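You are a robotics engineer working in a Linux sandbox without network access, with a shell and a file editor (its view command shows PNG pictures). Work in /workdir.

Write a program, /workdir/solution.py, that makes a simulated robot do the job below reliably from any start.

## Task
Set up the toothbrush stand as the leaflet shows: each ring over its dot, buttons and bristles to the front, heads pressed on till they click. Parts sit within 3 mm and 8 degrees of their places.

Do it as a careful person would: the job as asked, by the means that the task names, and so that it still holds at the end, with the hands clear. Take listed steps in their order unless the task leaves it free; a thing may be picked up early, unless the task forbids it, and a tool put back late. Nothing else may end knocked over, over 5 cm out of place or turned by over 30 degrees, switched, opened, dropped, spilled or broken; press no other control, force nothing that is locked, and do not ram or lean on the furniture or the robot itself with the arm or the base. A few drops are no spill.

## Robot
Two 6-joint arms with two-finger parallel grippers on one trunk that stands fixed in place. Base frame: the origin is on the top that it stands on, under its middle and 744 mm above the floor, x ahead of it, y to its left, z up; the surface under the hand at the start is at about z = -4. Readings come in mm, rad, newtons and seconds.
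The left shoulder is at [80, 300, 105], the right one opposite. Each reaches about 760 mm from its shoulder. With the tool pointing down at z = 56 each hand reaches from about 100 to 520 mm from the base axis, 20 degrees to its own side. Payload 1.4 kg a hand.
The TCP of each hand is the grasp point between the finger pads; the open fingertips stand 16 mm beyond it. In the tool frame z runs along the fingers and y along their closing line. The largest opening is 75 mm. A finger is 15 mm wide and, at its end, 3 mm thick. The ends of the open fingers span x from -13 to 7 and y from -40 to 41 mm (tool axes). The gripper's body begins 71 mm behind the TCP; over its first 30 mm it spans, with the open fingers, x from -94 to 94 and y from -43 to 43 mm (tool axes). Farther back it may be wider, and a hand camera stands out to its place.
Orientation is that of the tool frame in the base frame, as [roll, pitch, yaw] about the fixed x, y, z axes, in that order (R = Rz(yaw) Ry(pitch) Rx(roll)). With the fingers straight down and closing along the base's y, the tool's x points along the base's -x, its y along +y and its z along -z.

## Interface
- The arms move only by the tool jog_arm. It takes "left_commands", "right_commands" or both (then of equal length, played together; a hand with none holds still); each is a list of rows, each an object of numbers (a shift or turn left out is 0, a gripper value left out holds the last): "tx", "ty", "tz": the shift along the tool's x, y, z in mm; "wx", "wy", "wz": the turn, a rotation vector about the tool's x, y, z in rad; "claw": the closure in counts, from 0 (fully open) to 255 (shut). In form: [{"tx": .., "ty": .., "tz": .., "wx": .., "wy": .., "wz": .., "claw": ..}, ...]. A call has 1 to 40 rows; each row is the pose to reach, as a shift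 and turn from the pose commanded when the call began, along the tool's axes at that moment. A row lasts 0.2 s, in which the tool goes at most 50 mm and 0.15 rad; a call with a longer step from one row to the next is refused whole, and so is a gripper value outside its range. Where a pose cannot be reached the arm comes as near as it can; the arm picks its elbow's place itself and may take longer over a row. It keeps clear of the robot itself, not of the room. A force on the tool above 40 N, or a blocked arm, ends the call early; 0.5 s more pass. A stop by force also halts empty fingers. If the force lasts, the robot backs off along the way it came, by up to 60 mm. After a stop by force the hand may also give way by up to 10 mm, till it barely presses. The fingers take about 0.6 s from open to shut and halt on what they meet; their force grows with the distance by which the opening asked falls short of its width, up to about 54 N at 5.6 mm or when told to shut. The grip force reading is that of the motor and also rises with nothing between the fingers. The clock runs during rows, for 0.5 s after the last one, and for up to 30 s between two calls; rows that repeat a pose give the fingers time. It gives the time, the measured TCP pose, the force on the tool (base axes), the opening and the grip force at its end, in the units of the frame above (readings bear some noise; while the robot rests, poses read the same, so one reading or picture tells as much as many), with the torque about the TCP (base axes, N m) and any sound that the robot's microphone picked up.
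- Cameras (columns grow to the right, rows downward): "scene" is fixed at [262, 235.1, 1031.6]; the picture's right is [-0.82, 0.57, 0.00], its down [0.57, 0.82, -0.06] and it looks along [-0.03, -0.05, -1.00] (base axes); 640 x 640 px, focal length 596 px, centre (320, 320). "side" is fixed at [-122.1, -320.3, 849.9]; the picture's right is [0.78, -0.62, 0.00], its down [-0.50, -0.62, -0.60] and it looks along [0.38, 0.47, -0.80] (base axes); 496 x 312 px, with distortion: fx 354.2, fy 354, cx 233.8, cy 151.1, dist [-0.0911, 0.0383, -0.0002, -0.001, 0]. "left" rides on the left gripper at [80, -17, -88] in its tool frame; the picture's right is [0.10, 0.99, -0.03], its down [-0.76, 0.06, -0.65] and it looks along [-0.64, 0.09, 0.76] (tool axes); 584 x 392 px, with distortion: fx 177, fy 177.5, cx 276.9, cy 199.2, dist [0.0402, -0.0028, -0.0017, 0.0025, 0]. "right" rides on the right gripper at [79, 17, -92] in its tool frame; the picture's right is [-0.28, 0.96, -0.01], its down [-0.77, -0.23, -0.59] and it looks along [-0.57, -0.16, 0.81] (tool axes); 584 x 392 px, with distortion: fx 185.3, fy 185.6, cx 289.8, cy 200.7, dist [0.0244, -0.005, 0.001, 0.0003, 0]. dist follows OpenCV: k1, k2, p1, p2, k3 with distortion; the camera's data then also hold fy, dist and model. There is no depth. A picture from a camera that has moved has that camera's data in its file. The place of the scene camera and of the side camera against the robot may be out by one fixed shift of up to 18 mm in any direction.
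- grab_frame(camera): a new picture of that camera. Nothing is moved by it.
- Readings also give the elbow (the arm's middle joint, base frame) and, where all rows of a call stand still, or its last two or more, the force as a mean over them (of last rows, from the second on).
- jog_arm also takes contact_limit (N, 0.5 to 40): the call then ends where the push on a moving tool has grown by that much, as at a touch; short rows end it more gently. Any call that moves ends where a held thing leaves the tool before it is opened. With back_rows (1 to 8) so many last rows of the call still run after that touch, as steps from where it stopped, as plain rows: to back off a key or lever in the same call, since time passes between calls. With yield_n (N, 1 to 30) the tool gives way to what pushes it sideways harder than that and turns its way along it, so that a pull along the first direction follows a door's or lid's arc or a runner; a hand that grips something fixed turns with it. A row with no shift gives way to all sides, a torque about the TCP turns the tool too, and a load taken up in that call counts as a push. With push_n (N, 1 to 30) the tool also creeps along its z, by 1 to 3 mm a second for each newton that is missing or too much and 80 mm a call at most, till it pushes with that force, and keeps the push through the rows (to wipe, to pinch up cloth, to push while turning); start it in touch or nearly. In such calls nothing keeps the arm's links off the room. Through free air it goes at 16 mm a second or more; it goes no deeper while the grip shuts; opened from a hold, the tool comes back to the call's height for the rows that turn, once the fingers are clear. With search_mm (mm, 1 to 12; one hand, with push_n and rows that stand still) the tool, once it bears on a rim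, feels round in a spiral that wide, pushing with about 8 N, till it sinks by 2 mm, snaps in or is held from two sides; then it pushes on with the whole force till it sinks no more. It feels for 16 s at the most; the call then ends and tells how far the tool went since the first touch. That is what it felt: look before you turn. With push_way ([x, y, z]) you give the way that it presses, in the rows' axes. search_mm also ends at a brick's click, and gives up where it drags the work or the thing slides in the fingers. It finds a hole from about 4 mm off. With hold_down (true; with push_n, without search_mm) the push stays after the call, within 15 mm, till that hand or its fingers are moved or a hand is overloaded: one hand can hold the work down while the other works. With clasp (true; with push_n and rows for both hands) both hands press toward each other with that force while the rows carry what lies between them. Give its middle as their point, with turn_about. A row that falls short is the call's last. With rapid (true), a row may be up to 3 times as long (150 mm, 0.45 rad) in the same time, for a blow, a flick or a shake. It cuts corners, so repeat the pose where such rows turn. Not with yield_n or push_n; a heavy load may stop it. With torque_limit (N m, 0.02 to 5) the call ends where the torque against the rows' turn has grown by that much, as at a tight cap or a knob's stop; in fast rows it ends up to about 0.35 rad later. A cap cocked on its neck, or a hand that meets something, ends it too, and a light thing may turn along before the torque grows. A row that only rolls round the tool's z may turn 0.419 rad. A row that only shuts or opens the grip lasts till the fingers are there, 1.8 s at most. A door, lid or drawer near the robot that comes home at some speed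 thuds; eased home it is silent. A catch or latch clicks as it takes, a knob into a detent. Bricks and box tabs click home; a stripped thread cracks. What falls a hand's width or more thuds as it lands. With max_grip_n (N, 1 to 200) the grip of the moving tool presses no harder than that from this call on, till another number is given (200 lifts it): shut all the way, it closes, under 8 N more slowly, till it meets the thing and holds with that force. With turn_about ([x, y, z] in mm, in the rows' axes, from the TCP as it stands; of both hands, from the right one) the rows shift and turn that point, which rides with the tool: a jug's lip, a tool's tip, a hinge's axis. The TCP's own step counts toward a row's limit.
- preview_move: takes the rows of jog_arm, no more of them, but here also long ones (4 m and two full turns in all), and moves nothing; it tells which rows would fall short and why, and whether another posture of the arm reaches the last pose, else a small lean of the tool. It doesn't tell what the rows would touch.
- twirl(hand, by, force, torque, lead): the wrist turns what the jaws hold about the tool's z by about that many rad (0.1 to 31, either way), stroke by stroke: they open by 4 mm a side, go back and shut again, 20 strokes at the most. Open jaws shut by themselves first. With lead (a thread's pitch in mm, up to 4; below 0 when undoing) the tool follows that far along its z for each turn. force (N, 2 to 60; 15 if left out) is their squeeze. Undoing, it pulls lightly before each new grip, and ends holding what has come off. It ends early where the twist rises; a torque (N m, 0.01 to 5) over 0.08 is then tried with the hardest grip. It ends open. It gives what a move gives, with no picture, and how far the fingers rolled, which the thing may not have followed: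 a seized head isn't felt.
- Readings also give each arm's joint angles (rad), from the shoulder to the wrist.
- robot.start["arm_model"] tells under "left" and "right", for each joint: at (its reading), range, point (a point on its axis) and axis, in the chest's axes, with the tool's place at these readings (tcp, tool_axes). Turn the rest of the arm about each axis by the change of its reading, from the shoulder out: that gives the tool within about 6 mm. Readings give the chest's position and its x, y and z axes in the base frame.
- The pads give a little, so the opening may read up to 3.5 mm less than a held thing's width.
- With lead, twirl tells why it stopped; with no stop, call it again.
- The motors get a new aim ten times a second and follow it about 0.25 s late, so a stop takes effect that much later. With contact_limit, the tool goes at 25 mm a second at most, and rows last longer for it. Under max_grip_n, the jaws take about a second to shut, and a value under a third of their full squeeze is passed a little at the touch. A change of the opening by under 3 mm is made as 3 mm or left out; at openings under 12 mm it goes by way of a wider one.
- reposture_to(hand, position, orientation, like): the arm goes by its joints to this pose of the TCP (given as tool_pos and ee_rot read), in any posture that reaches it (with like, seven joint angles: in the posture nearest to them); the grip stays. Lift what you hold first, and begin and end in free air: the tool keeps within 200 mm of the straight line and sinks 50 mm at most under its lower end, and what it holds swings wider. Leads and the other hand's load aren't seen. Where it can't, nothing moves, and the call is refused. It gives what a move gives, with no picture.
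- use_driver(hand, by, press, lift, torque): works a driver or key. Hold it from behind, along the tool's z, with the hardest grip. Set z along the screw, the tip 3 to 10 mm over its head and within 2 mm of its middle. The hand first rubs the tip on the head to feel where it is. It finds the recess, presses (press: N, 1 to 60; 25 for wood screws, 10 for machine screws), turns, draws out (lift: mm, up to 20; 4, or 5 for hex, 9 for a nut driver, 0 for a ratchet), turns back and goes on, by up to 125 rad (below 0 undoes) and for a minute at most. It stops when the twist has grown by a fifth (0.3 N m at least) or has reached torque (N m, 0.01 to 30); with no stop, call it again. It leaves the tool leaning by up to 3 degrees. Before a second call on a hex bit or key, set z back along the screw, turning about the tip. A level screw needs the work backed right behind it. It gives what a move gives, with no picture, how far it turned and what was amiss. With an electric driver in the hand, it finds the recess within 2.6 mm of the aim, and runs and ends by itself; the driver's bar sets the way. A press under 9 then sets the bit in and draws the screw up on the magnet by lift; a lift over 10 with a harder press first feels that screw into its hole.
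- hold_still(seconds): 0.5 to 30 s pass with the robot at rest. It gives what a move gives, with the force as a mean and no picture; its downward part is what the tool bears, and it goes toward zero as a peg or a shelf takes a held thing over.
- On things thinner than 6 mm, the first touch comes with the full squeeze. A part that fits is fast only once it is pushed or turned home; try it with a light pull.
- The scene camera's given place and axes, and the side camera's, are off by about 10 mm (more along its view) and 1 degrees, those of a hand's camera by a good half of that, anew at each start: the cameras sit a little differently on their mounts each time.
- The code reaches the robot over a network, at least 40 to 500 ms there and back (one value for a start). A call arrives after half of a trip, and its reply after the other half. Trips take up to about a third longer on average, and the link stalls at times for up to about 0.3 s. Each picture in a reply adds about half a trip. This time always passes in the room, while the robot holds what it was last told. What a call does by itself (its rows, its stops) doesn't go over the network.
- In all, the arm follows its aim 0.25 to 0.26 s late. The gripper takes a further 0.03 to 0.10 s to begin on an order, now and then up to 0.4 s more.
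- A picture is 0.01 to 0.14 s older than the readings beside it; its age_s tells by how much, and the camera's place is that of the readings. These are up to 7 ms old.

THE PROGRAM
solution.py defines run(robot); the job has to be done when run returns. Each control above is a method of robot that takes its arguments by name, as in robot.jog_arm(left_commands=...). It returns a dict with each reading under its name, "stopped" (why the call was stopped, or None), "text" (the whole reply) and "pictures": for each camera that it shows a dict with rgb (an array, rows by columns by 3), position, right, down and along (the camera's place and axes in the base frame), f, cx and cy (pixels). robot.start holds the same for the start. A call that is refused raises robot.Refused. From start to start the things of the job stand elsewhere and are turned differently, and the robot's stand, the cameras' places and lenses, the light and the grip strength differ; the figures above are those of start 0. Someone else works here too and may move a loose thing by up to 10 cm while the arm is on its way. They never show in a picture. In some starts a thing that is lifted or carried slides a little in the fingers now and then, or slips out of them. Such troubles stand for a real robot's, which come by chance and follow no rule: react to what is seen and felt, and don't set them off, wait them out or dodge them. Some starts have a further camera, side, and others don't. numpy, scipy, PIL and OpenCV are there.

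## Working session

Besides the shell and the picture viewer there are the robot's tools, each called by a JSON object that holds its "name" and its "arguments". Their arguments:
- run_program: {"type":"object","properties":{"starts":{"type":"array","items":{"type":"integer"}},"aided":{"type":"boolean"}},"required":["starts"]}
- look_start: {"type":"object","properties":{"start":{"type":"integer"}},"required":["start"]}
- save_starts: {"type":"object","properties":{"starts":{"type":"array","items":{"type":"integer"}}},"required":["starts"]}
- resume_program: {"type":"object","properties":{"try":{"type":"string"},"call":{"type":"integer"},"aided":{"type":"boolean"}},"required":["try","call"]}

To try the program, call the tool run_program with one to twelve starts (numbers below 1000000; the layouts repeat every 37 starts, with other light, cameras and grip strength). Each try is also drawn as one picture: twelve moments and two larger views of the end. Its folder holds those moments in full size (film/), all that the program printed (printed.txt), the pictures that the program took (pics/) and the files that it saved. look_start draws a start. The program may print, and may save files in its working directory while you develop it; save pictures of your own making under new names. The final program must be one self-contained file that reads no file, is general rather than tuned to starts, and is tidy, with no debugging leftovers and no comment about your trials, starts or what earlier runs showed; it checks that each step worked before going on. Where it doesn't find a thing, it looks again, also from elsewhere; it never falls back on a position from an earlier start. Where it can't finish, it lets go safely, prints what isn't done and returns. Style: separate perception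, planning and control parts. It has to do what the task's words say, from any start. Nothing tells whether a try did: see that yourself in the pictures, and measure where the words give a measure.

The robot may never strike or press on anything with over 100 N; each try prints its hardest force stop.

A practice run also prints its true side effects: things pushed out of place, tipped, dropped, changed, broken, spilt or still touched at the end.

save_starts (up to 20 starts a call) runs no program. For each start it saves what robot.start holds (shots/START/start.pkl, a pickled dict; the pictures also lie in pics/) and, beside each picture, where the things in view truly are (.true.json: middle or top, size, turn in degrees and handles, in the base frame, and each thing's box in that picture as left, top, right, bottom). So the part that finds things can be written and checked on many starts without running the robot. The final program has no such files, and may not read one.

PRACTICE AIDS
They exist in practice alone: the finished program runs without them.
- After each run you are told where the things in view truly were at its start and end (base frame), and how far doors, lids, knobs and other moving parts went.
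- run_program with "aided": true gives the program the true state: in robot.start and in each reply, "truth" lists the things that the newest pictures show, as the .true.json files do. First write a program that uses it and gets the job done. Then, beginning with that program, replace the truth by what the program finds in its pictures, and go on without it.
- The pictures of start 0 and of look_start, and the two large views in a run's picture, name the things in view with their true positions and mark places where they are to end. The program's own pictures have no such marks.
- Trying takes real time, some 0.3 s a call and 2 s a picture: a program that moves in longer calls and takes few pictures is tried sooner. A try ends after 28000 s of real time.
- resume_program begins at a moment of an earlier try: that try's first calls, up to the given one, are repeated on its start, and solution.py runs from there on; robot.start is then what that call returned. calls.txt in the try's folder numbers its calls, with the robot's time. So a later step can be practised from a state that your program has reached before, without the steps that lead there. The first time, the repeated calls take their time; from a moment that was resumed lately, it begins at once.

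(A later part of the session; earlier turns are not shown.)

{"name": "run_program", "arguments": {"starts": [59,60,61,62,64,65,66,67,68,69]}}

```text
start 59: the program ran to its end; ended at 1486 s after 680 calls; force stops 0; side effects: none; picture: runs/033_start59/film.png
truly, at the start (base frame, mm): toothbrush handle middle [298.0, 317.0, 75.0], turned -74.0 degrees; pink ring middle [298.0, 233.0, 7.0], turned -131.0 degrees; brush cover middle [269.0, -171.0, 16.0], turned 135.0 degrees; toothbrush handle middle [367.0, 308.0, 75.0], turned -143.0 degrees; teal ring middle [348.0, 232.0, 7.0], turned -50.0 degrees; brush cover middle [161.0, -338.0, 8.0], turned 30.0 degrees; toothbrush handle middle [437.0, 299.0, 75.0], turned 38.0 degrees; yellow ring middle [408.0, 203.0, 7.0], turned 178.0 degrees; brush cover middle [431.0, -160.0, 16.0], turned 149.0 degrees; mint rinsing cup middle [509.0, 243.0, 40.0], turned 50.0 degrees; mint rinsing cup middle [382.0, -46.0, 40.0], turned 105.0 degrees; brush head middle [223.0, -281.0, 38.0], turned -52.0 degrees; brush head middle [289.0, -255.0, 38.0], turned -45.0 degrees; brush head middle [366.0, -271.0, 38.0], turned -78.0 degrees; orange coupling middle [381.0, 490.0, 12.0], turned -107.0 degrees; green coupling middle [288.0, 502.0, 12.0], turned -107.0 degrees
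truly, at the end (base frame, mm): toothbrush handle middle [306.0, -35.0, 92.0], turned -97.0 degrees; pink ring middle [320.0, 69.0, 142.0], turned 125.0 degrees; brush cover middle [318.0, 70.0, 205.0], turned 113.0 degrees; toothbrush handle middle [320.0, 70.0, 92.0], turned -97.0 degrees; teal ring middle [314.0, 17.0, 142.0], turned -104.0 degrees; brush cover middle [304.0, -35.0, 205.0], turned -123.0 degrees; toothbrush handle middle [314.0, 17.0, 92.0], turned -98.0 degrees; yellow ring middle [306.0, -35.0, 142.0], turned 102.0 degrees; brush cover middle [312.0, 17.0, 205.0], turned 142.0 degrees; mint rinsing cup middle [318.0, 137.0, 57.0], turned -40.0 degrees; mint rinsing cup middle [287.0, -100.0, 57.0], turned 7.0 degrees; brush head middle [305.0, -35.0, 180.0], turned -97.0 degrees; brush head middle [318.0, 70.0, 180.0], turned -99.0 degrees; brush head middle [312.0, 17.0, 181.0], turned -98.0 degrees; blue pyjama shorts middle [269.0, -531.0, 28.0], its own corners (two of the hem, then the upper outer ends) [[253.0, -577.0, -4.0], [371.0, -586.0, -4.0], [398.0, -480.0, -1.0], [253.0, -435.0, -2.0]], the middle of its top edge [348.0, -519.0, -4.0], 19% lying open; green coupling middle [288.0, 502.0, 12.0], turned -107.0 degrees
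blue cover (right): the right arm was stopped: stopped in row 14 (right hand): the held thing left the tool; the commanded pose is now the measured one
The toothbrush stand is set up.

start 60: the program ran to its end; ended at 5997 s after 1646 calls; force stops 0; side effects: none; picture: runs/033_start60/film.png
truly, at the start (base frame, mm): toothbrush handle middle [222.0, 20.0, 72.0], turned 117.0 degrees; pink ring middle [240.0, -74.0, 4.0], turned -180.0 degrees; brush cover middle [106.0, -443.0, 4.0], turned -176.0 degrees; toothbrush handle middle [293.0, 22.0, 72.0], turned -176.0 degrees; teal ring middle [301.0, -76.0, 4.0], turned 21.0 degrees; brush cover middle [250.0, -544.0, 13.0], turned -12.0 degrees; toothbrush handle middle [363.0, 23.0, 72.0], turned -49.0 degrees; yellow ring middle [372.0, -50.0, 4.0], turned 146.0 degrees; brush cover middle [405.0, -355.0, 13.0], turned 137.0 degrees; mint rinsing cup middle [411.0, -273.0, 36.0], turned -46.0 degrees; mint rinsing cup middle [484.0, -476.0, 36.0], turned -166.0 degrees; brush head middle [233.0, -571.0, 34.0], turned -115.0 degrees; brush head middle [288.0, -594.0, 34.0], turned -86.0 degrees; brush head middle [380.0, -576.0, 34.0], turned -156.0 degrees; inlet block middle [396.0, 215.0, 39.0], turned -91.0 degrees; toothbrush work board middle [430.0, -271.0, 2.0], turned -89.0 degrees
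truly, at the end (base frame, mm): toothbrush handle middle [282.0, -327.0, 89.0], turned -90.0 degrees; pink ring middle [240.0, -74.0, 4.0], turned -180.0 degrees; brush cover middle [106.0, -443.0, 4.0], turned -176.0 degrees; toothbrush handle middle [282.0, -274.0, 89.0], turned -89.0 degrees; teal ring middle [282.0, -274.0, 138.0], turned 29.0 degrees; brush cover middle [280.0, -274.0, 201.0], turned 27.0 degrees; toothbrush handle middle [459.0, -53.0, 34.0], turned -80.0 degrees; yellow ring middle [283.0, -327.0, 138.0], turned 139.0 degrees; brush cover middle [281.0, -327.0, 201.0], turned 115.0 degrees; mint rinsing cup middle [267.0, -156.0, 53.0], turned 23.0 degrees; mint rinsing cup middle [272.0, -392.0, 53.0], turned 149.0 degrees; brush head middle [233.0, -571.0, 34.0], turned -115.0 degrees; brush head middle [281.0, -327.0, 177.0], turned -89.0 degrees; brush head middle [280.0, -274.0, 177.0], turned -93.0 degrees; toothbrush stand middle [270.0, -274.0, 18.0], turned -89.0 degrees; doser work board middle [415.0, 479.0, 21.0], turned -89.0 degrees
white handle (right): the right arm was stopped: stopped in row 6 (right hand): the held thing left the tool; the commanded pose is now the measured one
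white handle (right): the white handle seems to have been moved
white handle (right): the white handle is not where it should be
white handle (left): the part is not in sight
white handle (left): the white handle is not where it should be
white handle (left): the white handle is not where it should be
white handle (left): the part is not in sight
yellow ring (right): the fingers do not get to the yellow ring
white head (right): the white head seems to have been moved
blue cover (middle): the pink ring seems to have been moved
blue cover (middle): the blue cover seems to have been moved
mint cup (right): the right arm was stopped: stopped in row 10 (right hand): the held thing left the tool; the commanded pose is now the measured one
mint cup (right): the mint cup has slipped out
Not done: white handle (left), pink ring (left), white head (left), blue cover (left).

start 61: the program ran to its end; ended at 1498 s after 637 calls; force stops 0; side effects: none; picture: runs/033_start61/film.png
truly, at the start (base frame, mm): toothbrush handle middle [220.0, 115.0, 80.0], turned -13.0 degrees; pink ring middle [393.0, 35.0, 8.0], turned 15.0 degrees; brush cover middle [314.0, -470.0, 18.0], turned -77.0 degrees; toothbrush handle middle [294.0, 123.0, 80.0], turned 122.0 degrees; teal ring middle [297.0, 22.0, 8.0], turned 0.0 degrees; brush cover middle [255.0, -536.0, 18.0], turned -127.0 degrees; toothbrush handle middle [368.0, 131.0, 80.0], turned -42.0 degrees; yellow ring middle [203.0, 38.0, 8.0], turned -125.0 degrees; brush cover middle [506.0, -390.0, 18.0], turned 146.0 degrees; mint rinsing cup middle [440.0, -140.0, 43.0], turned 59.0 degrees; mint rinsing cup middle [448.0, -411.0, 43.0], turned 156.0 degrees; brush head middle [301.0, -500.0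, 40.0], turned -140.0 degrees; brush head middle [340.0, -512.0, 40.0], turned -124.0 degrees; brush head middle [439.0, -500.0, 40.0], turned -66.0 degrees; inlet block middle [390.0, 327.0, 43.0], turned -113.0 degrees; pink coupling middle [310.0, 308.0, 12.0], turned -122.0 degrees
truly, at the end (base frame, mm): toothbrush handle middle [308.0, -190.0, 98.0], turned -84.0 degrees; pink ring middle [302.0, -135.0, 150.0], turned 6.0 degrees; brush cover middle [306.0, -191.0, 217.0], turned -10.0 degrees; toothbrush handle middle [302.0, -135.0, 98.0], turned -83.0 degrees; teal ring middle [308.0, -190.0, 150.0], turned -47.0 degrees; brush cover middle [300.0, -135.0, 217.0], turned -109.0 degrees; toothbrush handle middle [313.0, -245.0, 98.0], turned -84.0 degrees; yellow ring middle [314.0, -245.0, 150.0], turned -164.0 degrees; brush cover middle [312.0, -246.0, 217.0], turned 88.0 degrees; mint rinsing cup middle [309.0, -315.0, 60.0], turned -40.0 degrees; mint rinsing cup middle [284.0, -68.0, 60.0], turned -123.0 degrees; brush head middle [300.0, -135.0, 191.0], turned -84.0 degrees; brush head middle [306.0, -191.0, 191.0], turned -81.0 degrees; brush head middle [312.0, -245.0, 191.0], turned -85.0 degrees; blue coupling middle [189.0, 343.0, 12.0], turned -32.0 degrees; green coupling middle [185.0, 245.0, 12.0], turned -110.0 degrees
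The toothbrush stand is set up.

start 62: the simulator could not run this start; take another

start 64: the program ran to its end; ended at 1370 s after 635 calls; force stops 0; side effects: none; picture: runs/033_start64/film.png
truly, at the start (base frame, mm): toothbrush handle middle [212.0, 191.0, 80.0], turned -9.0 degrees; pink ring middle [357.0, 97.0, 12.0], turned 109.0 degrees; brush cover middle [192.0, -482.0, 13.0], turned 11.0 degrees; toothbrush handle middle [281.0, 196.0, 80.0], turned 13.0 degrees; teal ring middle [275.0, 110.0, 12.0], turned 127.0 degrees; brush cover middle [275.0, -356.0, 21.0], turned 29.0 degrees; toothbrush handle middle [351.0, 201.0, 80.0], turned -112.0 degrees; yellow ring middle [240.0, 109.0, 12.0], turned 92.0 degrees; brush cover middle [405.0, -243.0, 21.0], turned 4.0 degrees; mint rinsing cup middle [359.0, 18.0, 44.0], turned -150.0 degrees; mint rinsing cup middle [412.0, -194.0, 44.0], turned 12.0 degrees; brush head middle [239.0, -397.0, 42.0], turned -78.0 degrees; brush head middle [315.0, -407.0, 42.0], turned -55.0 degrees; brush head middle [412.0, -364.0, 42.0], turned -84.0 degrees; inlet block middle [420.0, 429.0, 48.0], turned -86.0 degrees; orange coupling middle [258.0, 380.0, 17.0], turned -57.0 degrees
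truly, at the end (base frame, mm): toothbrush handle middle [288.0, -148.0, 96.0], turned -87.0 degrees; pink ring middle [281.0, -44.0, 145.0], turned 53.0 degrees; brush cover middle [280.0, -45.0, 208.0], turned 44.0 degrees; toothbrush handle middle [284.0, -97.0, 96.0], turned -84.0 degrees; teal ring middle [285.0, -97.0, 145.0], turned 110.0 degrees; brush cover middle [282.0, -98.0, 208.0], turned 2.0 degrees; toothbrush handle middle [281.0, -45.0, 96.0], turned -85.0 degrees; yellow ring middle [288.0, -148.0, 145.0], turned 52.0 degrees; brush cover middle [285.0, -149.0, 207.0], turned -30.0 degrees; mint rinsing cup middle [267.0, 19.0, 61.0], turned -177.0 degrees; mint rinsing cup middle [282.0, -214.0, 61.0], turned -52.0 degrees; brush head middle [286.0, -148.0, 183.0], turned -86.0 degrees; brush head middle [280.0, -45.0, 183.0], turned -84.0 degrees; brush head middle [283.0, -97.0, 183.0], turned -84.0 degrees; blue coupling middle [207.0, 437.0, 17.0], turned -57.0 degrees; green coupling middle [164.0, 374.0, 17.0], turned -57.0 degrees
The toothbrush stand is set up.

start 65: the program ran to its end; ended at 1577 s after 807 calls; force stops 0; side effects: none; picture: runs/033_start65/film.png
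truly, at the start (base frame, mm): toothbrush handle middle [265.0, 371.0, 80.0], turned 159.0 degrees; pink ring middle [401.0, 240.0, 8.0], turned -169.0 degrees; brush cover middle [-5.0, -107.0, 9.0], turned -179.0 degrees; toothbrush handle middle [339.0, 363.0, 80.0], turned 141.0 degrees; teal ring middle [307.0, 284.0, 8.0], turned 63.0 degrees; brush cover middle [160.0, -328.0, 9.0], turned 33.0 degrees; toothbrush handle middle [413.0, 355.0, 80.0], turned 158.0 degrees; yellow ring middle [248.0, 258.0, 8.0], turned 148.0 degrees; brush cover middle [376.0, -155.0, 18.0], turned 94.0 degrees; mint rinsing cup middle [393.0, 131.0, 42.0], turned -11.0 degrees; mint rinsing cup middle [441.0, -192.0, 42.0], turned 52.0 degrees; brush head middle [205.0, -242.0, 40.0], turned -128.0 degrees; brush head middle [265.0, -282.0, 40.0], turned -137.0 degrees; brush head middle [353.0, -259.0, 40.0], turned -113.0 degrees; blue pyjama shorts middle [259.0, -495.0, 28.0], its own corners (two of the hem, then the upper outer ends) [[244.0, -542.0, -4.0], [362.0, -549.0, -4.0], [387.0, -442.0, -1.0], [242.0, -400.0, -2.0]], the middle of its top edge [338.0, -483.0, -4.0], 19% lying open; orange coupling middle [355.0, 527.0, 12.0], turned -106.0 degrees
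truly, at the end (base frame, mm): toothbrush handle middle [287.0, 54.0, 98.0], turned -96.0 degrees; pink ring middle [292.0, 110.0, 150.0], turned 155.0 degrees; brush cover middle [285.0, 55.0, 217.0], turned 160.0 degrees; toothbrush handle middle [280.0, -1.0, 98.0], turned -97.0 degrees; teal ring middle [286.0, 54.0, 150.0], turned -41.0 degrees; brush cover middle [279.0, -1.0, 217.0], turned -78.0 degrees; toothbrush handle middle [292.0, 109.0, 98.0], turned -96.0 degrees; yellow ring middle [281.0, -1.0, 150.0], turned 179.0 degrees; brush cover middle [291.0, 110.0, 217.0], turned 163.0 degrees; mint rinsing cup middle [289.0, 179.0, 60.0], turned -25.0 degrees; mint rinsing cup middle [261.0, -68.0, 60.0], turned 121.0 degrees; brush head middle [279.0, -1.0, 191.0], turned -95.0 degrees; brush head middle [285.0, 54.0, 191.0], turned -97.0 degrees; brush head middle [291.0, 110.0, 191.0], turned -97.0 degrees; blue pyjama shorts middle [259.0, -495.0, 28.0], its own corners (two of the hem, then the upper outer ends) [[244.0, -542.0, -4.0], [362.0, -549.0, -4.0], [387.0, -442.0, -1.0], [242.0, -400.0, -2.0]], the middle of its top edge [338.0, -483.0, -4.0], 19% lying open; green coupling middle [262.0, 537.0, 12.0], turned -106.0 degrees
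white handle (middle): the white handle seems to have been moved
The toothbrush stand is set up.

start 66: the program ran to its end; ended at 1550 s after 588 calls; force stops 0; side effects: none; picture: runs/033_start66/film.png
truly, at the start (base frame, mm): toothbrush handle middle [283.0, 199.0, 78.0], turned -53.0 degrees; pink ring middle [364.0, 83.0, 6.0], turned -5.0 degrees; brush cover middle [248.0, -522.0, 7.0], turned 141.0 degrees; toothbrush handle middle [357.0, 188.0, 78.0], turned 119.0 degrees; teal ring middle [437.0, 85.0, 6.0], turned -151.0 degrees; brush cover middle [208.0, -401.0, 16.0], turned 114.0 degrees; toothbrush handle middle [431.0, 178.0, 78.0], turned 55.0 degrees; yellow ring middle [257.0, 133.0, 6.0], turned 0.0 degrees; brush cover middle [383.0, -286.0, 16.0], turned -109.0 degrees; mint rinsing cup middle [495.0, 97.0, 41.0], turned 18.0 degrees; mint rinsing cup middle [460.0, -399.0, 41.0], turned 79.0 degrees; brush head middle [172.0, -415.0, 39.0], turned -78.0 degrees; brush head middle [269.0, -408.0, 39.0], turned -50.0 degrees; brush head middle [347.0, -426.0, 39.0], turned -87.0 degrees; orange coupling middle [378.0, 352.0, 10.0], turned -108.0 degrees; pink coupling middle [434.0, 405.0, 10.0], turned -108.0 degrees
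truly, at the end (base frame, mm): toothbrush handle middle [286.0, -172.0, 96.0], turned -98.0 degrees; pink ring middle [278.0, -92.0, 30.0], turned -36.0 degrees; brush cover middle [285.0, -173.0, 215.0], turned -69.0 degrees; toothbrush handle middle [294.0, -118.0, 96.0], turned -96.0 degrees; teal ring middle [294.0, -117.0, 148.0], turned -153.0 degrees; brush cover middle [208.0, -401.0, 16.0], turned 114.0 degrees; toothbrush handle middle [303.0, -62.0, 96.0], turned -97.0 degrees; yellow ring middle [287.0, -172.0, 148.0], turned -43.0 degrees; brush cover middle [293.0, -118.0, 215.0], turned -125.0 degrees; mint rinsing cup middle [301.0, 8.0, 59.0], turned -43.0 degrees; mint rinsing cup middle [265.0, -241.0, 59.0], turned -177.0 degrees; brush head middle [172.0, -415.0, 39.0], turned -79.0 degrees; brush head middle [285.0, -172.0, 189.0], turned -99.0 degrees; brush head middle [293.0, -118.0, 189.0], turned -98.0 degrees; blue pyjama shorts middle [249.0, -666.0, 26.0], its own corners (two of the hem, then the upper outer ends) [[232.0, -712.0, -6.0], [350.0, -723.0, -6.0], [379.0, -617.0, -2.0], [235.0, -570.0, -4.0]], the middle of its top edge [328.0, -656.0, -6.0], 19% lying open; green coupling middle [285.0, 366.0, 10.0], turned -108.0 degrees
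pink ring (left): the pink ring is not where it should be
pink ring (left): the part cannot be gripped where it is
pink ring (left): the part cannot be gripped where it is
pink ring (left): the part cannot be gripped where it is
pink ring (left): the part cannot be gripped where it is
pink ring (left): the part cannot be gripped where it is
Not done: pink ring (left), white head (left), blue cover (left).

start 67: the program ran to its end; ended at 1349 s after 625 calls; force stops 0; side effects: none; picture: runs/033_start67/film.png
truly, at the start (base frame, mm): toothbrush handle middle [279.0, 287.0, 82.0], turned 99.0 degrees; pink ring middle [322.0, 188.0, 11.0], turned 9.0 degrees; brush cover middle [152.0, -228.0, 10.0], turned -95.0 degrees; toothbrush handle middle [352.0, 280.0, 82.0], turned 138.0 degrees; teal ring middle [267.0, 174.0, 11.0], turned -72.0 degrees; brush cover middle [139.0, -148.0, 12.0], turned -152.0 degrees; toothbrush handle middle [425.0, 273.0, 82.0], turned -150.0 degrees; yellow ring middle [419.0, 212.0, 11.0], turned -154.0 degrees; brush cover middle [444.0, -205.0, 21.0], turned -93.0 degrees; mint rinsing cup middle [430.0, -2.0, 45.0], turned 124.0 degrees; mint rinsing cup middle [425.0, -119.0, 45.0], turned 50.0 degrees; brush head middle [231.0, -310.0, 43.0], turned -109.0 degrees; brush head middle [297.0, -344.0, 43.0], turned -45.0 degrees; brush head middle [377.0, -319.0, 43.0], turned -63.0 degrees; orange coupling middle [364.0, 450.0, 15.0], turned -105.0 degrees; inlet block middle [532.0, 472.0, 46.0], turned -95.0 degrees
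truly, at the end (base frame, mm): toothbrush handle middle [301.0, -79.0, 100.0], turned -95.0 degrees; pink ring middle [311.0, 30.0, 151.0], turned 42.0 degrees; brush cover middle [299.0, -78.0, 217.0], turned -178.0 degrees; toothbrush handle middle [306.0, -25.0, 100.0], turned -96.0 degrees; teal ring middle [305.0, -25.0, 151.0], turned -40.0 degrees; brush cover middle [308.0, 29.0, 217.0], turned 141.0 degrees; toothbrush handle middle [311.0, 30.0, 100.0], turned -95.0 degrees; yellow ring middle [301.0, -79.0, 151.0], turned -123.0 degrees; brush cover middle [304.0, -25.0, 217.0], turned -98.0 degrees; mint rinsing cup middle [306.0, 98.0, 63.0], turned 112.0 degrees; mint rinsing cup middle [282.0, -146.0, 63.0], turned 83.0 degrees; brush head middle [304.0, -24.0, 191.0], turned -94.0 degrees; brush head middle [299.0, -79.0, 191.0], turned -97.0 degrees; brush head middle [309.0, 30.0, 191.0], turned -96.0 degrees; green coupling middle [270.0, 459.0, 15.0], turned -105.0 degrees; blue pyjama shorts middle [286.0, -574.0, 31.0], its own corners (two of the hem, then the upper outer ends) [[271.0, -620.0, 0.0], [390.0, -626.0, 0.0], [413.0, -518.0, 3.0], [267.0, -479.0, 1.0]], the middle of its top edge [364.0, -560.0, 0.0], 19% lying open
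blue cover (left): the blue cover seems to have been moved
The toothbrush stand is set up.

start 68: the program ran to its end; ended at 1428 s after 583 calls; force stops 0; side effects: none; picture: runs/033_start68/film.png
truly, at the start (base frame, mm): toothbrush handle middle [150.0, 450.0, 77.0], turned 155.0 degrees; pink ring middle [228.0, 390.0, 8.0], turned 89.0 degrees; brush cover middle [288.0, -68.0, 17.0], turned -135.0 degrees; toothbrush handle middle [221.0, 463.0, 77.0], turned -155.0 degrees; teal ring middle [172.0, 372.0, 8.0], turned -73.0 degrees; brush cover middle [216.0, -57.0, 17.0], turned -138.0 degrees; toothbrush handle middle [292.0, 476.0, 77.0], turned -34.0 degrees; yellow ring middle [289.0, 383.0, 8.0], turned 145.0 degrees; brush cover middle [389.0, -86.0, 17.0], turned -147.0 degrees; mint rinsing cup middle [374.0, 263.0, 41.0], turned -133.0 degrees; mint rinsing cup middle [470.0, -5.0, 41.0], turned 161.0 degrees; brush head middle [274.0, -139.0, 39.0], turned -28.0 degrees; brush head middle [328.0, -133.0, 39.0], turned -71.0 degrees; brush head middle [386.0, -127.0, 39.0], turned -1.0 degrees; blue pyjama shorts middle [385.0, -373.0, 28.0], its own corners (two of the hem, then the upper outer ends) [[383.0, -422.0, -4.0], [499.0, -395.0, -4.0], [493.0, -285.0, -1.0], [341.0, -287.0, -2.0]], the middle of its top edge [457.0, -338.0, -4.0], 19% lying open; toothbrush work board middle [408.0, 189.0, 6.0], turned -80.0 degrees
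truly, at the end (base frame, mm): toothbrush handle middle [249.0, 215.0, 94.0], turned -79.0 degrees; pink ring middle [248.0, 215.0, 145.0], turned -51.0 degrees; brush cover middle [256.0, 162.0, 209.0], turned -132.0 degrees; toothbrush handle middle [258.0, 162.0, 94.0], turned -81.0 degrees; teal ring middle [258.0, 162.0, 145.0], turned 178.0 degrees; brush cover middle [247.0, 215.0, 209.0], turned -105.0 degrees; toothbrush handle middle [268.0, 109.0, 94.0], turned -80.0 degrees; yellow ring middle [268.0, 109.0, 145.0], turned 156.0 degrees; brush cover middle [266.0, 109.0, 209.0], turned -120.0 degrees; mint rinsing cup middle [225.0, 278.0, 58.0], turned -55.0 degrees; mint rinsing cup middle [268.0, 41.0, 58.0], turned -151.0 degrees; brush head middle [247.0, 215.0, 185.0], turned -79.0 degrees; brush head middle [266.0, 109.0, 185.0], turned -81.0 degrees; brush head middle [257.0, 162.0, 185.0], turned -80.0 degrees; green coupling middle [124.0, 600.0, 12.0], turned -128.0 degrees; blue pyjama shorts middle [385.0, -373.0, 28.0], its own corners (two of the hem, then the upper outer ends) [[383.0, -422.0, -4.0], [499.0, -395.0, -4.0], [493.0, -285.0, -1.0], [341.0, -287.0, -2.0]], the middle of its top edge [457.0, -338.0, -4.0], 19% lying open
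The toothbrush stand is set up.

start 69: the program ran to its end; ended at 1197 s after 630 calls; force stops 0; side effects: none; picture: runs/033_start69/film.png
truly, at the start (base frame, mm): toothbrush handle middle [271.0, 381.0, 81.0], turned -167.0 degrees; pink ring middle [410.0, 288.0, 12.0], turned 97.0 degrees; brush cover middle [95.0, -66.0, 13.0], turned 59.0 degrees; toothbrush handle middle [341.0, 372.0, 81.0], turned -57.0 degrees; teal ring middle [239.0, 301.0, 12.0], turned 75.0 degrees; brush cover middle [86.0, 2.0, 13.0], turned -168.0 degrees; toothbrush handle middle [411.0, 363.0, 81.0], turned -55.0 degrees; yellow ring middle [342.0, 269.0, 12.0], turned 61.0 degrees; brush cover middle [449.0, -29.0, 21.0], turned -159.0 degrees; mint rinsing cup middle [424.0, 70.0, 45.0], turned -72.0 degrees; mint rinsing cup middle [457.0, -161.0, 45.0], turned -104.0 degrees; brush head middle [200.0, -182.0, 43.0], turned -102.0 degrees; brush head middle [272.0, -202.0, 43.0], turned -104.0 degrees; brush head middle [325.0, -249.0, 43.0], turned -72.0 degrees; orange coupling middle [349.0, 497.0, 17.0], turned -40.0 degrees; blue pyjama shorts middle [247.0, -469.0, 33.0], its own corners (two of the hem, then the upper outer ends) [[231.0, -515.0, 1.0], [348.0, -523.0, 1.0], [375.0, -417.0, 4.0], [230.0, -373.0, 3.0]], the middle of its top edge [325.0, -457.0, 1.0], 19% lying open
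truly, at the end (base frame, mm): toothbrush handle middle [294.0, 131.0, 98.0], turned -97.0 degrees; pink ring middle [294.0, 132.0, 147.0], turned 60.0 degrees; brush cover middle [293.0, 132.0, 211.0], turned -30.0 degrees; toothbrush handle middle [281.0, 27.0, 98.0], turned -97.0 degrees; teal ring middle [288.0, 80.0, 147.0], turned -51.0 degrees; brush cover middle [280.0, 27.0, 211.0], turned -40.0 degrees; toothbrush handle middle [288.0, 80.0, 98.0], turned -97.0 degrees; yellow ring middle [281.0, 27.0, 147.0], turned -28.0 degrees; brush cover middle [286.0, 80.0, 211.0], turned -158.0 degrees; mint rinsing cup middle [290.0, 199.0, 62.0], turned -79.0 degrees; mint rinsing cup middle [263.0, -37.0, 62.0], turned -11.0 degrees; brush head middle [293.0, 132.0, 186.0], turned -98.0 degrees; brush head middle [287.0, 80.0, 186.0], turned -100.0 degrees; brush head middle [280.0, 27.0, 186.0], turned -96.0 degrees; blue pyjama shorts middle [247.0, -469.0, 33.0], its own corners (two of the hem, then the upper outer ends) [[231.0, -515.0, 1.0], [348.0, -523.0, 1.0], [375.0, -417.0, 4.0], [230.0, -373.0, 3.0]], the middle of its top edge [325.0, -457.0, 1.0], 19% lying open; green coupling middle [248.0, 543.0, 17.0], turned -141.0 degrees
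mint cup (right): the mint cup seems to have been moved
The toothbrush stand is set up.
```

View /workdir/runs/033_start60/film.png

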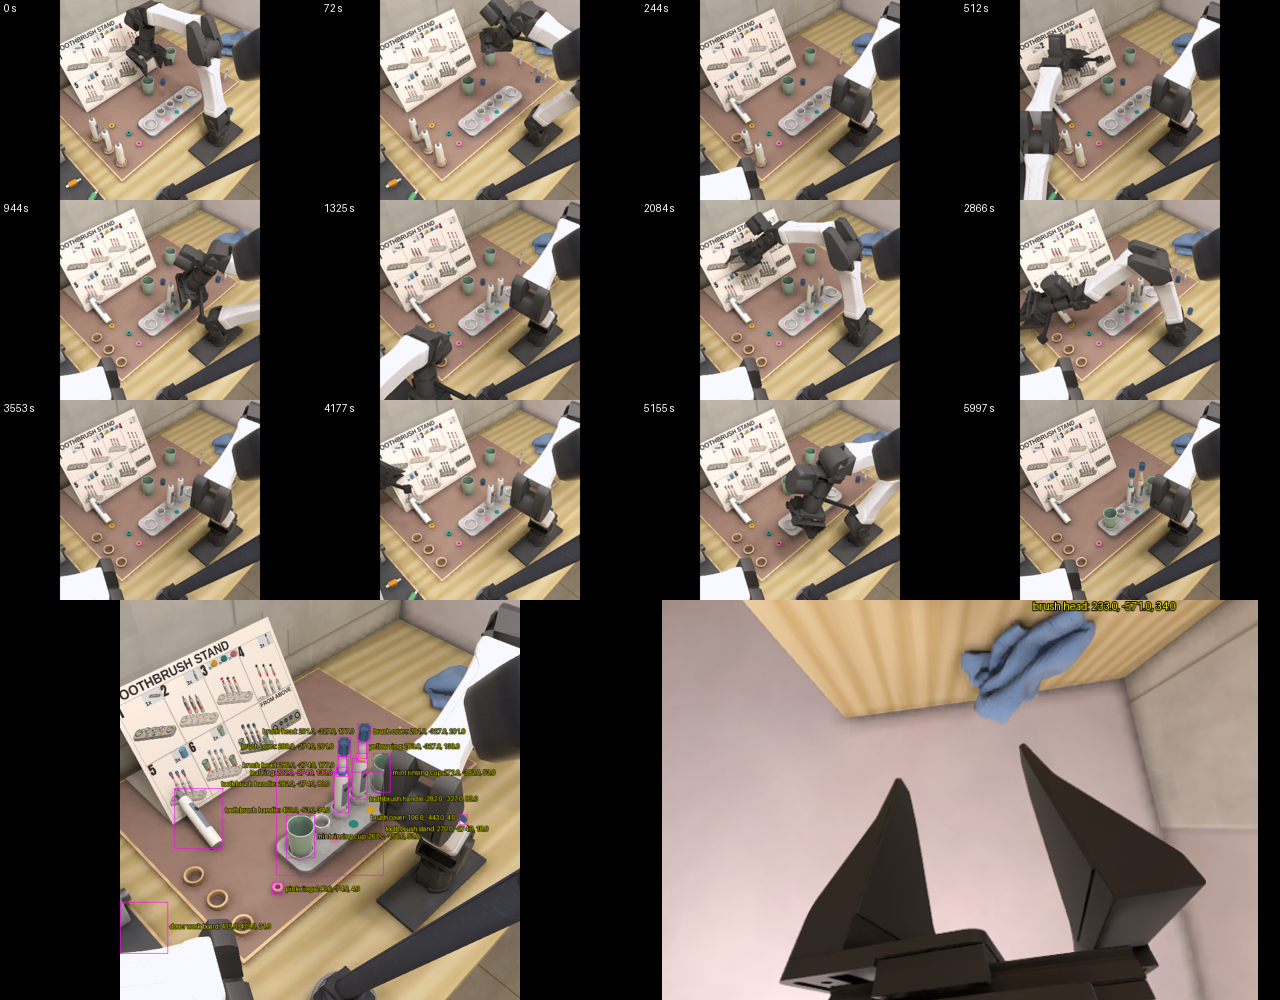

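View /workdir/runs/033_start66/film.png

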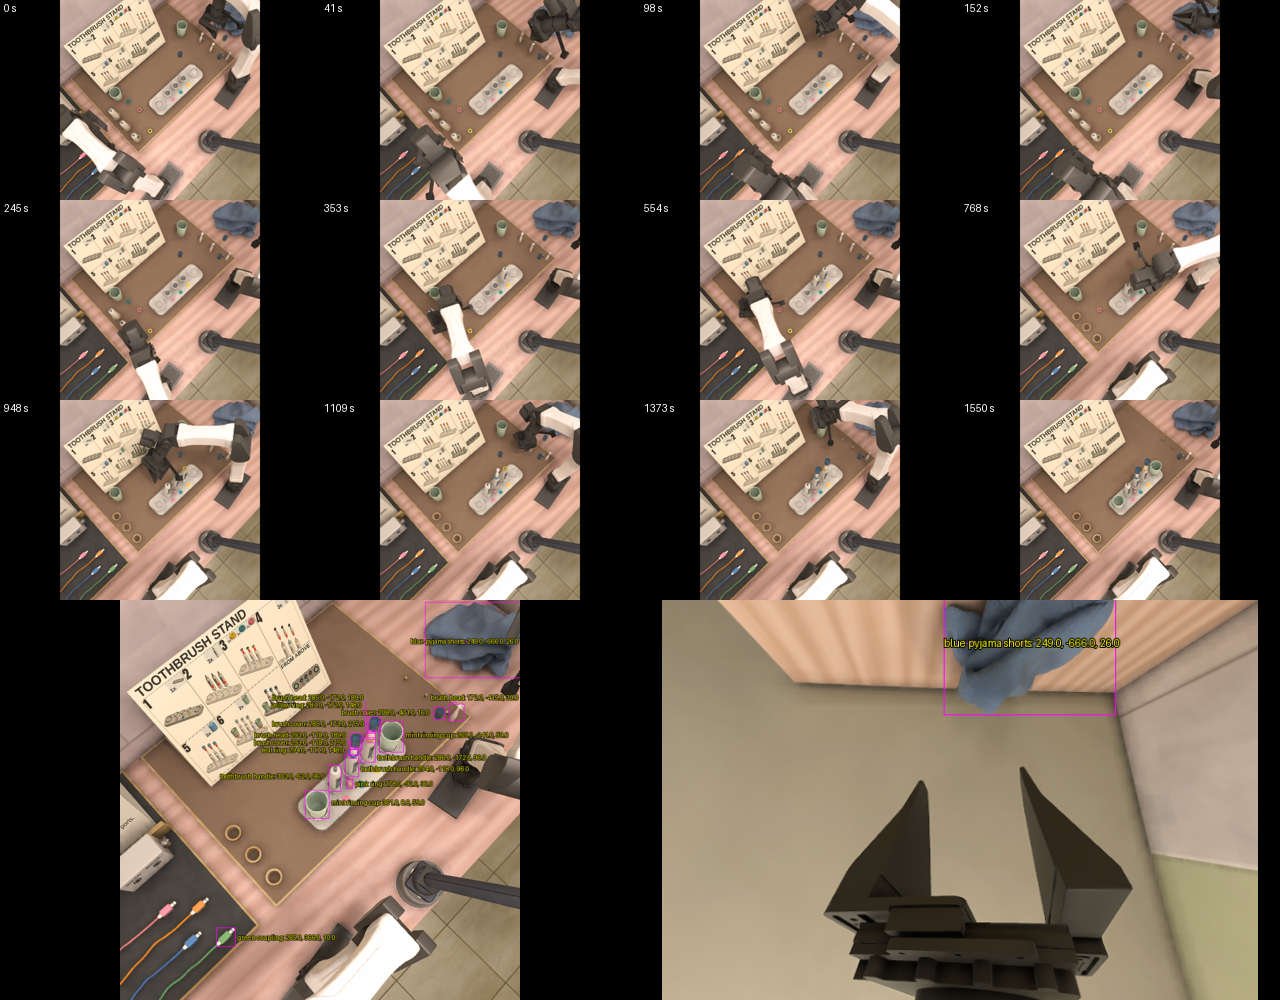

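```bash
cd /workdir && ls runs/033_start60 runs/033_start66 && cat dev/tile.py && cat src/60_scout.py
```

```text
runs/033_start60:
calls.txt
film
film.png
pics
printed.txt
solution.py

runs/033_start66:
calls.txt
film
film.png
pics
printed.txt
solution.py
import sys,glob,cv2,numpy as np
run=sys.argv[1]; ims=[]; full='full' in sys.argv
F=sorted(glob.glob(f'/workdir/runs/{run}/pics/*.png'),key=lambda f:int(f.split('/')[-1].split('_')[0])); F=[f for f in F if '/000_' not in f]; G=[l.split()[0] for l in open(f'/workdir/runs/{run}/calls.txt') if 'grab' in l]; print(len(F),len(G))
for n in sys.argv[2:]:
    if n=='full': continue
    f=F[G.index(n)]
    im=cv2.imread(f)[::-1,::-1]; im=im.copy() if full else cv2.resize(im[60:300,190:410],None,fx=2,fy=2,interpolation=cv2.INTER_CUBIC); cv2.putText(im,n,(5,15),0,.5,(0,255,0)); ims.append(im)
k=2 if full else 3
while len(ims)%k: ims.append(ims[0]*0)
cv2.imwrite('/workdir/pics/a.png',np.vstack([np.hstack(ims[i:i+k]) for i in range(0,len(ims),k)]))


# ======================================================================================
# Control: looking around
# ======================================================================================

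class Scout:
    """Moves the cameras about and keeps the scene up to date."""

    LOWEST = 90.0

    def __init__(self, rig):
        self.rig = rig
        self.scene = None
        self.overview = []
        self.suspects, self.cleared, self.lost = [], [], []

    def tour(self, hand, postures):
        arm = self.rig.arm = self.rig.arms[hand]
        views = []
        for joints in postures:
            arm.follow([joints], stride=45)
            views.append(self.rig.look())
            self.rig.mask(views[-1], 12)
        arm.follow([READY], stride=45)
        return views

    def calibrate(self):
        rig = self.rig
        landmarks = calibrate_arms(self.overview, {hand: arm.calibration for hand, arm in rig.arms.items()})
        for arm in rig.arms.values():
            arm.shape = ArmShape(arm.kinematics, arm.calibration.mount)
        for view in self.overview:
            view.doubt = 0.25
            rig.mask(view, 2)
        return landmarks

    def find_site(self):
        """Starts the scene afresh if the overview shows the stand."""
        palette = Palette(self.overview, {hand: arm.shape for hand, arm in self.rig.arms.items()})
        for view in self.overview:
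            palette.balance(view)
        site = find_stand(self.overview, palette)
        if site:
            find_board(self.overview, palette, site)
            self.scene = Scene(site, palette)
            self.rig.terrain = Terrain(self.scene)

    def survey(self):
        """Looks at the whole work place from high up, calibrates the arms on it and finds the things."""
        rig = self.rig
        for spread in (1.0, 0.8, 0.6):
            for hand in HANDS:
                self.overview += self.tour(hand, (READY + spread * (TOUR - READY)) * MIRRORS[hand])
            self.calibrate()
            self.find_site()
            if self.scene:
                break
        else:
            raise Trouble("the stand is not in sight")
        for hand, arm in rig.arms.items():
            postures = SIDE_TOUR * MIRRORS[hand]
            useful = self.scene.site.inside_board(arm.calibration.tool_at(postures)[:, :3, 3]) > -150
            self.overview += self.tour(hand, postures[useful & (rig.reach(arm).clearance(postures) > 16)])
        landmarks = self.calibrate()
        self.find_site()
        scene = self.scene
        doubtful = scene.discover(self.overview)
        motion = scene.levelling(self.overview)
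        for thing in self.overview + scene.parts + doubtful:
            thing.pose = motion @ thing.pose
        for arm in rig.arms.values():
            arm.calibration.levelling = motion
        scene.refit(self.overview)
        scene.parts += filter(scene.is_new, doubtful)
        scene.map_clutter(self.overview, apply(motion, landmarks))
        rig.terrain = Terrain(scene)
        for guess in filter(rig.terrain.buries, doubtful):
            scene.forget(guess)
        debug("survey", self.overview, scene, *scene.parts)
        rig.choose_berths()

    def glance(self):
        view = self.rig.look()
        self.scene.palette.balance(view)
        self.rig.track_held()
        return view

    def look_at(self, target, size, wanted, earlier, distance=110.0):
        """A picture of a ball around a target, from near a wanted direction but not from those of earlier ones."""
        def liking(offsets):
            directions = unit(offsets)
            repeats = sum(np.maximum(directions @ unit(view.eye - target) - 0.6, 0) for view in earlier)
            return 1.5 * abs(np.log(norm(offsets) / distance)) + 2 * (1 - directions @ wanted) + 4 * repeats

        rig, choices = self.rig, []
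        for hand, arm in rig.arms.items():
            cost, joints = rig.reach(arm).viewpoint(arm.lens(), arm.true_joints, target, size, liking, self.LOWEST)
            choices.append((cost + 0.5 * (arm is not rig.arm), hand, joints))
        cost, hand, joints = min(choices, key=lambda choice: choice[0])
        if joints is None:
            raise Trouble("no camera can get a clear view")
        rig.use(hand)
        rig.travel(joints)
        return self.glance()

    def look_around(self, target, size, directions, earlier=(), distance=110.0):
        views = []
        for wanted in directions:
            views.append(self.look_at(target, size, unit(wanted), [*earlier, *views], distance))
        return views

    def close_ups(self, part, earlier=()):
        """Two pictures of a part from different sides, chosen to show which way it faces."""
        target, size, directions = part.middle, part.shape.middle[2] + 8, [UP, UP]
        if part.kind is HANDLE:
            target, size, directions = apply(part.pose, 95 * UP), 55, [part.pose[:3, 0] * [1, 1, 0] + 0.6 * UP] * 2
        elif part.kind is HEAD:
            target, size = apply(part.pose, 50 * UP), 32
        elif part.kind is COVER and part.lying:
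            directions = [0.7 * UP + end * part.pose[:3, 2] for end in (1, -1)]
        return self.look_around(target, size, directions, earlier, 150 if part.kind is CUP else 110)

    def examine(self, part, fit, least=Scene.LIKELY):
        """Fits a part to close-ups, with more of them in doubt. A part that they do not show counts as lost."""
        views, others = [], self.scene.others(part)
        neighbours = [other for other in others
                      if (other.kind is part.kind or other not in self.scene.on_stand()) and not other.overlaps(part)]
        for needed in (max(Scene.SURE - 0.05, least), least):
            views += self.close_ups(part, views)
            debug("examine", views, self.scene, part)
            fresh = self.scene.refine(fit(views), views, others)
            debug("   found", fresh)
            if fresh.score > needed and not any(map(fresh.overlaps, neighbours)):
                return fresh
        self.lose(part)
        raise Trouble(f"the {part} is not where it should be")

    def study(self, part, least=Scene.LIKELY):
        """Looks closely at a loose part."""
        fresh = self.examine(part, lambda views: self.scene.settle_on_floor(part, views, self.scene.parts), least)
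        shift = part.middle - fresh.middle
        part.pose = shifted(fresh.pose, 0.3 * shift * (norm(shift) < 3))

    def inspect(self, part, seat, least=Scene.LIKELY):
        """Looks closely at a part that was put in a seat, and returns how well it shows."""
        fresh = self.examine(part, lambda views: self.scene.fit_at_seat(part, seat, views), least)
        part.pose = fresh.pose
        return fresh.score

    def lose(self, part):
        self.scene.forget(part)
        self.lost.append(part)

    def suspect(self, view):
        """Notes the loose parts that a picture does not show in their places."""
        settled = self.suspects + self.cleared + self.scene.on_stand()
        self.suspects += [part for part in self.scene.out_of_place(view) if part not in settled]

    def watch(self):
        """Checks, from where the hand is, that no loose part has been moved."""
        view = self.glance()
        debug("watch", [view], self.scene)
        self.suspect(view)
        if self.suspects:
            raise Trouble(f"the {self.suspects[0]} seems to have been moved")

    def study_suspects(self):
        while self.suspects:
            self.cleared.append(self.suspects.pop())
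            if self.cleared[-1] in self.scene.parts:
                with contextlib.suppress(Trouble):
                    self.study(self.cleared[-1])

    def catch_up(self):
        """Looks after the parts that seem to have moved, and for those that were lost."""
        self.study_suspects()
        while self.lost:
            part = self.lost.pop()
            self.search((part.kind, part.colour), part.middle, 250)

    def confirm(self, guesses, least):
        """Takes the best of some guesses for parts, where close-ups bear them out; returns the weaker ones."""
        guesses = sorted(guesses, key=lambda guess: -guess.score)
        strong = [guess for guess in guesses if guess.score > least]
        for guess in itertools.islice(filter(self.scene.is_new, strong), 5):
            debug("   guess", guess)
            self.scene.parts.append(guess)
            try:
                self.study(guess, Scene.SURE)
            except Trouble:
                self.scene.forget(guess)
                self.lost = [part for part in self.lost if part is not guess]
        return guesses[len(strong):]

    def scan(self, spot, earlier):
        """Adds two pictures of a spot to some earlier ones; returns the latest, and the guesses that they allow."""
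        scene = self.scene
        views = earlier[-6:] + self.look_around(spot, 70, [UP] * 2, earlier[-2:], 190)
        self.suspect(views[-1])
        self.study_suspects()
        debug("search", views, scene, spot.round())
        guesses = scene.guesses(views, level_grid(spot[:2] - 150, spot[:2] + 150, 2.5, 0), self.overview)
        return views, [scene.reconsider(guess, best_views(views, guess.middle, 4), scene.parts)
                       for guess in guesses if guess.score > 0.12 and not self.rig.terrain.buries(guess)]

    def search(self, sort, near, radius):
        """Looks ever farther around a point, until no part of some sort is missing."""
        site, views, doubtful = self.scene.site, [], []
        offsets = level_grid((-960, -960), (961, 961), 160, 0).reshape(-1, 3)
        spots = near + np.array(sorted(offsets[norm(offsets) < radius], key=norm))
        spots[:, 2] = site.floor(spots) + 10
        spots = spots[site.in_work_area(spots) & (spots[:, 0] > -60) & (spots[:, 0] < 620)]
        for spot in [*spots[:1], *spots]:
            if sort not in self.scene.missing():
                return
            with contextlib.suppress(Trouble):
                views, guesses = self.scan(spot, views)
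                doubtful += self.confirm(guesses, Scene.SURE + 0.12)
        self.confirm(doubtful, Scene.LIKELY + 0.1)

    def locate_stand(self):
        """Finds out whether the stand has moved."""
        scene, site = self.scene, self.scene.site
        views = self.look_around(site.spot(40 * UP)[:3, 3], 100, [UP] * 4, distance=260)
        debug("stand", views, scene)
        fit = scene.fit_stand(views, site.pose[:3, 3], doubt=5)
        found = find_stand(views, scene.palette) if fit.support < 0.5 else None
        if found:
            scene.move_stand(found.pose)
            fit = scene.fit_stand(views, site.pose[:3, 3], doubt=5)
        debug("   stand", fit.support, (fit.pose @ site.pose - site.pose)[:3, 3])
        if fit.support >= 0.5:
            scene.move_stand(fit.pose @ site.pose)
        self.rig.terrain = Terrain(scene)
        self.cleared.append(site)
```

```bash
cd /workdir && head -c 1500 runs/033_start66/calls.txt; echo; grep -n "max_grip\|grab" runs/033_start66/calls.txt | awk '{print $1,$2,$3,$4,$5,$6}' | sed -n 25,120p | cut -c1-80 | tr '\n' ';'
```

```text
1 4.0 s jog_arm
2 5.2 s reposture_to
3 7.1 s jog_arm
4 9.7 s jog_arm
5 13.7 s jog_arm
6 14.8 s reposture_to
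7 16.8 s jog_arm
8 20.1 s jog_arm
9 22.3 s jog_arm
10 22.7 s grab_frame
11 25.3 s jog_arm
12 25.8 s grab_frame
13 29.5 s jog_arm
14 29.9 s grab_frame
15 33.9 s jog_arm
16 34.4 s grab_frame
17 37.6 s jog_arm
18 38.0 s grab_frame
19 41.0 s jog_arm
20 41.4 s grab_frame
21 44.4 s jog_arm
22 44.9 s grab_frame
23 48.4 s jog_arm
24 48.9 s grab_frame
25 52.1 s jog_arm
26 52.6 s grab_frame
27 56.2 s jog_arm
28 56.6 s grab_frame
29 59.6 s jog_arm
30 60.0 s grab_frame
31 63.2 s jog_arm
32 63.7 s grab_frame
33 66.2 s jog_arm
34 66.7 s grab_frame
35 70.2 s jog_arm
36 70.7 s grab_frame
37 74.2 s jog_arm
38 76.4 s jog_arm
39 76.9 s grab_frame
40 79.5 s jog_arm
41 80.0 s grab_frame
42 83.6 s jog_arm
43 84.0 s grab_frame
44 88.0 s jog_arm
45 88.4 s grab_frame
46 91.6 s jog_arm
47 92.0 s grab_frame
48 95.0 s jog_arm
49 95.4 s grab_frame
50 98.3 s jog_arm
51 98.8 s grab_frame
52 102.3 s jog_arm
53 102.8 s grab_frame
54 105.9 s jog_arm
55 106.4 s grab_frame
56 110.0 s jog_arm
57 110.5 s grab_frame
58 113.4 s jog_arm
59 113.9 s grab_frame
60 116.9 s jog_arm
61 117.3 s grab_frame
62 120.1 s jog_arm
63 120.5 s grab_frame
64 124.2 s jog_arm
65 124.7 s grab_frame
66 128.3 s jog_arm
67 139.4 s jog_arm
68 139.9 s grab_frame
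69 145.9 s jog_arm
70 151.7 s jog_arm
71 152.1 s grab_frame
72 155.9 s jog_arm
73 156.4 s grab_frame
74 160.2 s jog_arm
75 160.7 s grab_frame
76 163.9 s jog_arm
77 164.3 s gra
59:59 113.9 s grab_frame  ;61:61 117.3 s grab_frame  ;63:63 120.5 s grab_frame  ;65:65 124.7 s grab_frame  ;68:68 139.9 s grab_frame  ;71:71 152.1 s grab_frame  ;73:73 156.4 s grab_frame  ;75:75 160.7 s grab_frame  ;77:77 164.3 s grab_frame  ;82:82 216.7 s grab_frame  ;86:86 232.0 s grab_frame  ;89:89 239.2 s grab_frame  ;95:95 250.9 s grab_frame  ;100:100 264.2 s grab_frame  ;114:114 300.1 s grab_frame  ;116:116 306.1 s grab_frame  ;118:118 316.6 s grab_frame  ;120:120 324.8 s grab_frame  ;125:125 344.8 s grab_frame  ;133:133 358.9 s grab_frame  ;139:139 378.7 s grab_frame  ;154:154 417.5 s grab_frame  ;156:156 424.6 s grab_frame  ;159:159 436.0 s grab_frame  ;166:166 448.8 s grab_frame  ;171:171 461.0 s grab_frame  ;185:185 492.6 s grab_frame  ;187:187 497.9 s grab_frame  ;189:189 506.4 s grab_frame  ;191:191 515.8 s grab_frame  ;196:196 536.7 s grab_frame  ;204:204 551.1 s grab_frame  ;210:210 569.3 s grab_frame  ;225:225 604.1 s grab_frame  ;227:227 611.5 s grab_frame  ;229:229 620.3 s grab_frame  ;231:231 628.5 s grab_frame  ;237:237 649.8 s grab_frame  ;245:245 664.1 s grab_frame  ;249:249 676.8 s grab_frame  ;262:262 704.8 s grab_frame  ;264:264 709.2 s grab_frame  ;266:266 716.1 s grab_frame  ;268:268 725.5 s grab_frame  ;272:272 739.5 s grab_frame  ;280:280 753.1 s grab_frame  ;284:284 764.8 s grab_frame  ;300:300 802.7 s grab_frame  ;302:302 806.3 s grab_frame  ;304:304 811.5 s grab_frame  ;306:306 818.5 s grab_frame  ;309:309 827.8 s grab_frame  ;318:318 843.1 s grab_frame  ;322:322 855.0 s grab_frame  ;334:334 881.5 s grab_frame  ;336:336 886.2 s grab_frame  ;338:338 891.7 s grab_frame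  ;340:340 897.1 s grab_frame  ;343:343 904.4 s grab_frame  ;345:345 912.8 s grab_frame  ;347:347 920.0 s grab_frame  ;349:349 925.3 s grab_frame  ;351:351 932.2 s grab_frame  ;353:353 941.1 s grab_frame  ;356:356 948.1 s grab_frame  ;358:358 956.0 s grab_frame  ;361:361 963.8 s grab_frame  ;363:363 972.1 s grab_frame  ;366:366 978.7 s grab_frame  ;368:368 987.1 s grab_frame  ;371:371 994.2 s grab_frame  ;373:373 999.3 s grab_frame  ;376:376 1009.1 s grab_frame  ;378:378 1016.1 s grab_frame  ;381:381 1025.8 s grab_frame  ;385:385 1032.8 s grab_frame  ;390:390 1045.6 s grab_frame  ;411:411 1084.3 s grab_frame  ;413:413 1091.4 s grab_frame  ;415:415 1097.9 s grab_frame  ;417:417 1103.2 s grab_frame  ;420:420 1109.8 s grab_frame  ;424:424 1117.1 s grab_frame  ;429:429 1130.1 s grab_frame  ;453:453 1174.0 s grab_frame  ;455:455 1178.6 s grab_frame  ;457:457 1187.0 s grab_frame  ;459:459 1193.0 s grab_frame  ;462:462 1202.0 s grab_frame  ;466:466 1209.0 s grab_frame  ;470:470 1223.4 s grab_frame  ;481:481 1250.9 s grab_frame  ;483:483 1258.4 s grab_frame  ;485:485 1265.0 s grab_frame  ;487:487 1270.6 s grab_frame  ;490:490 1276.5 s grab_frame  ;
```

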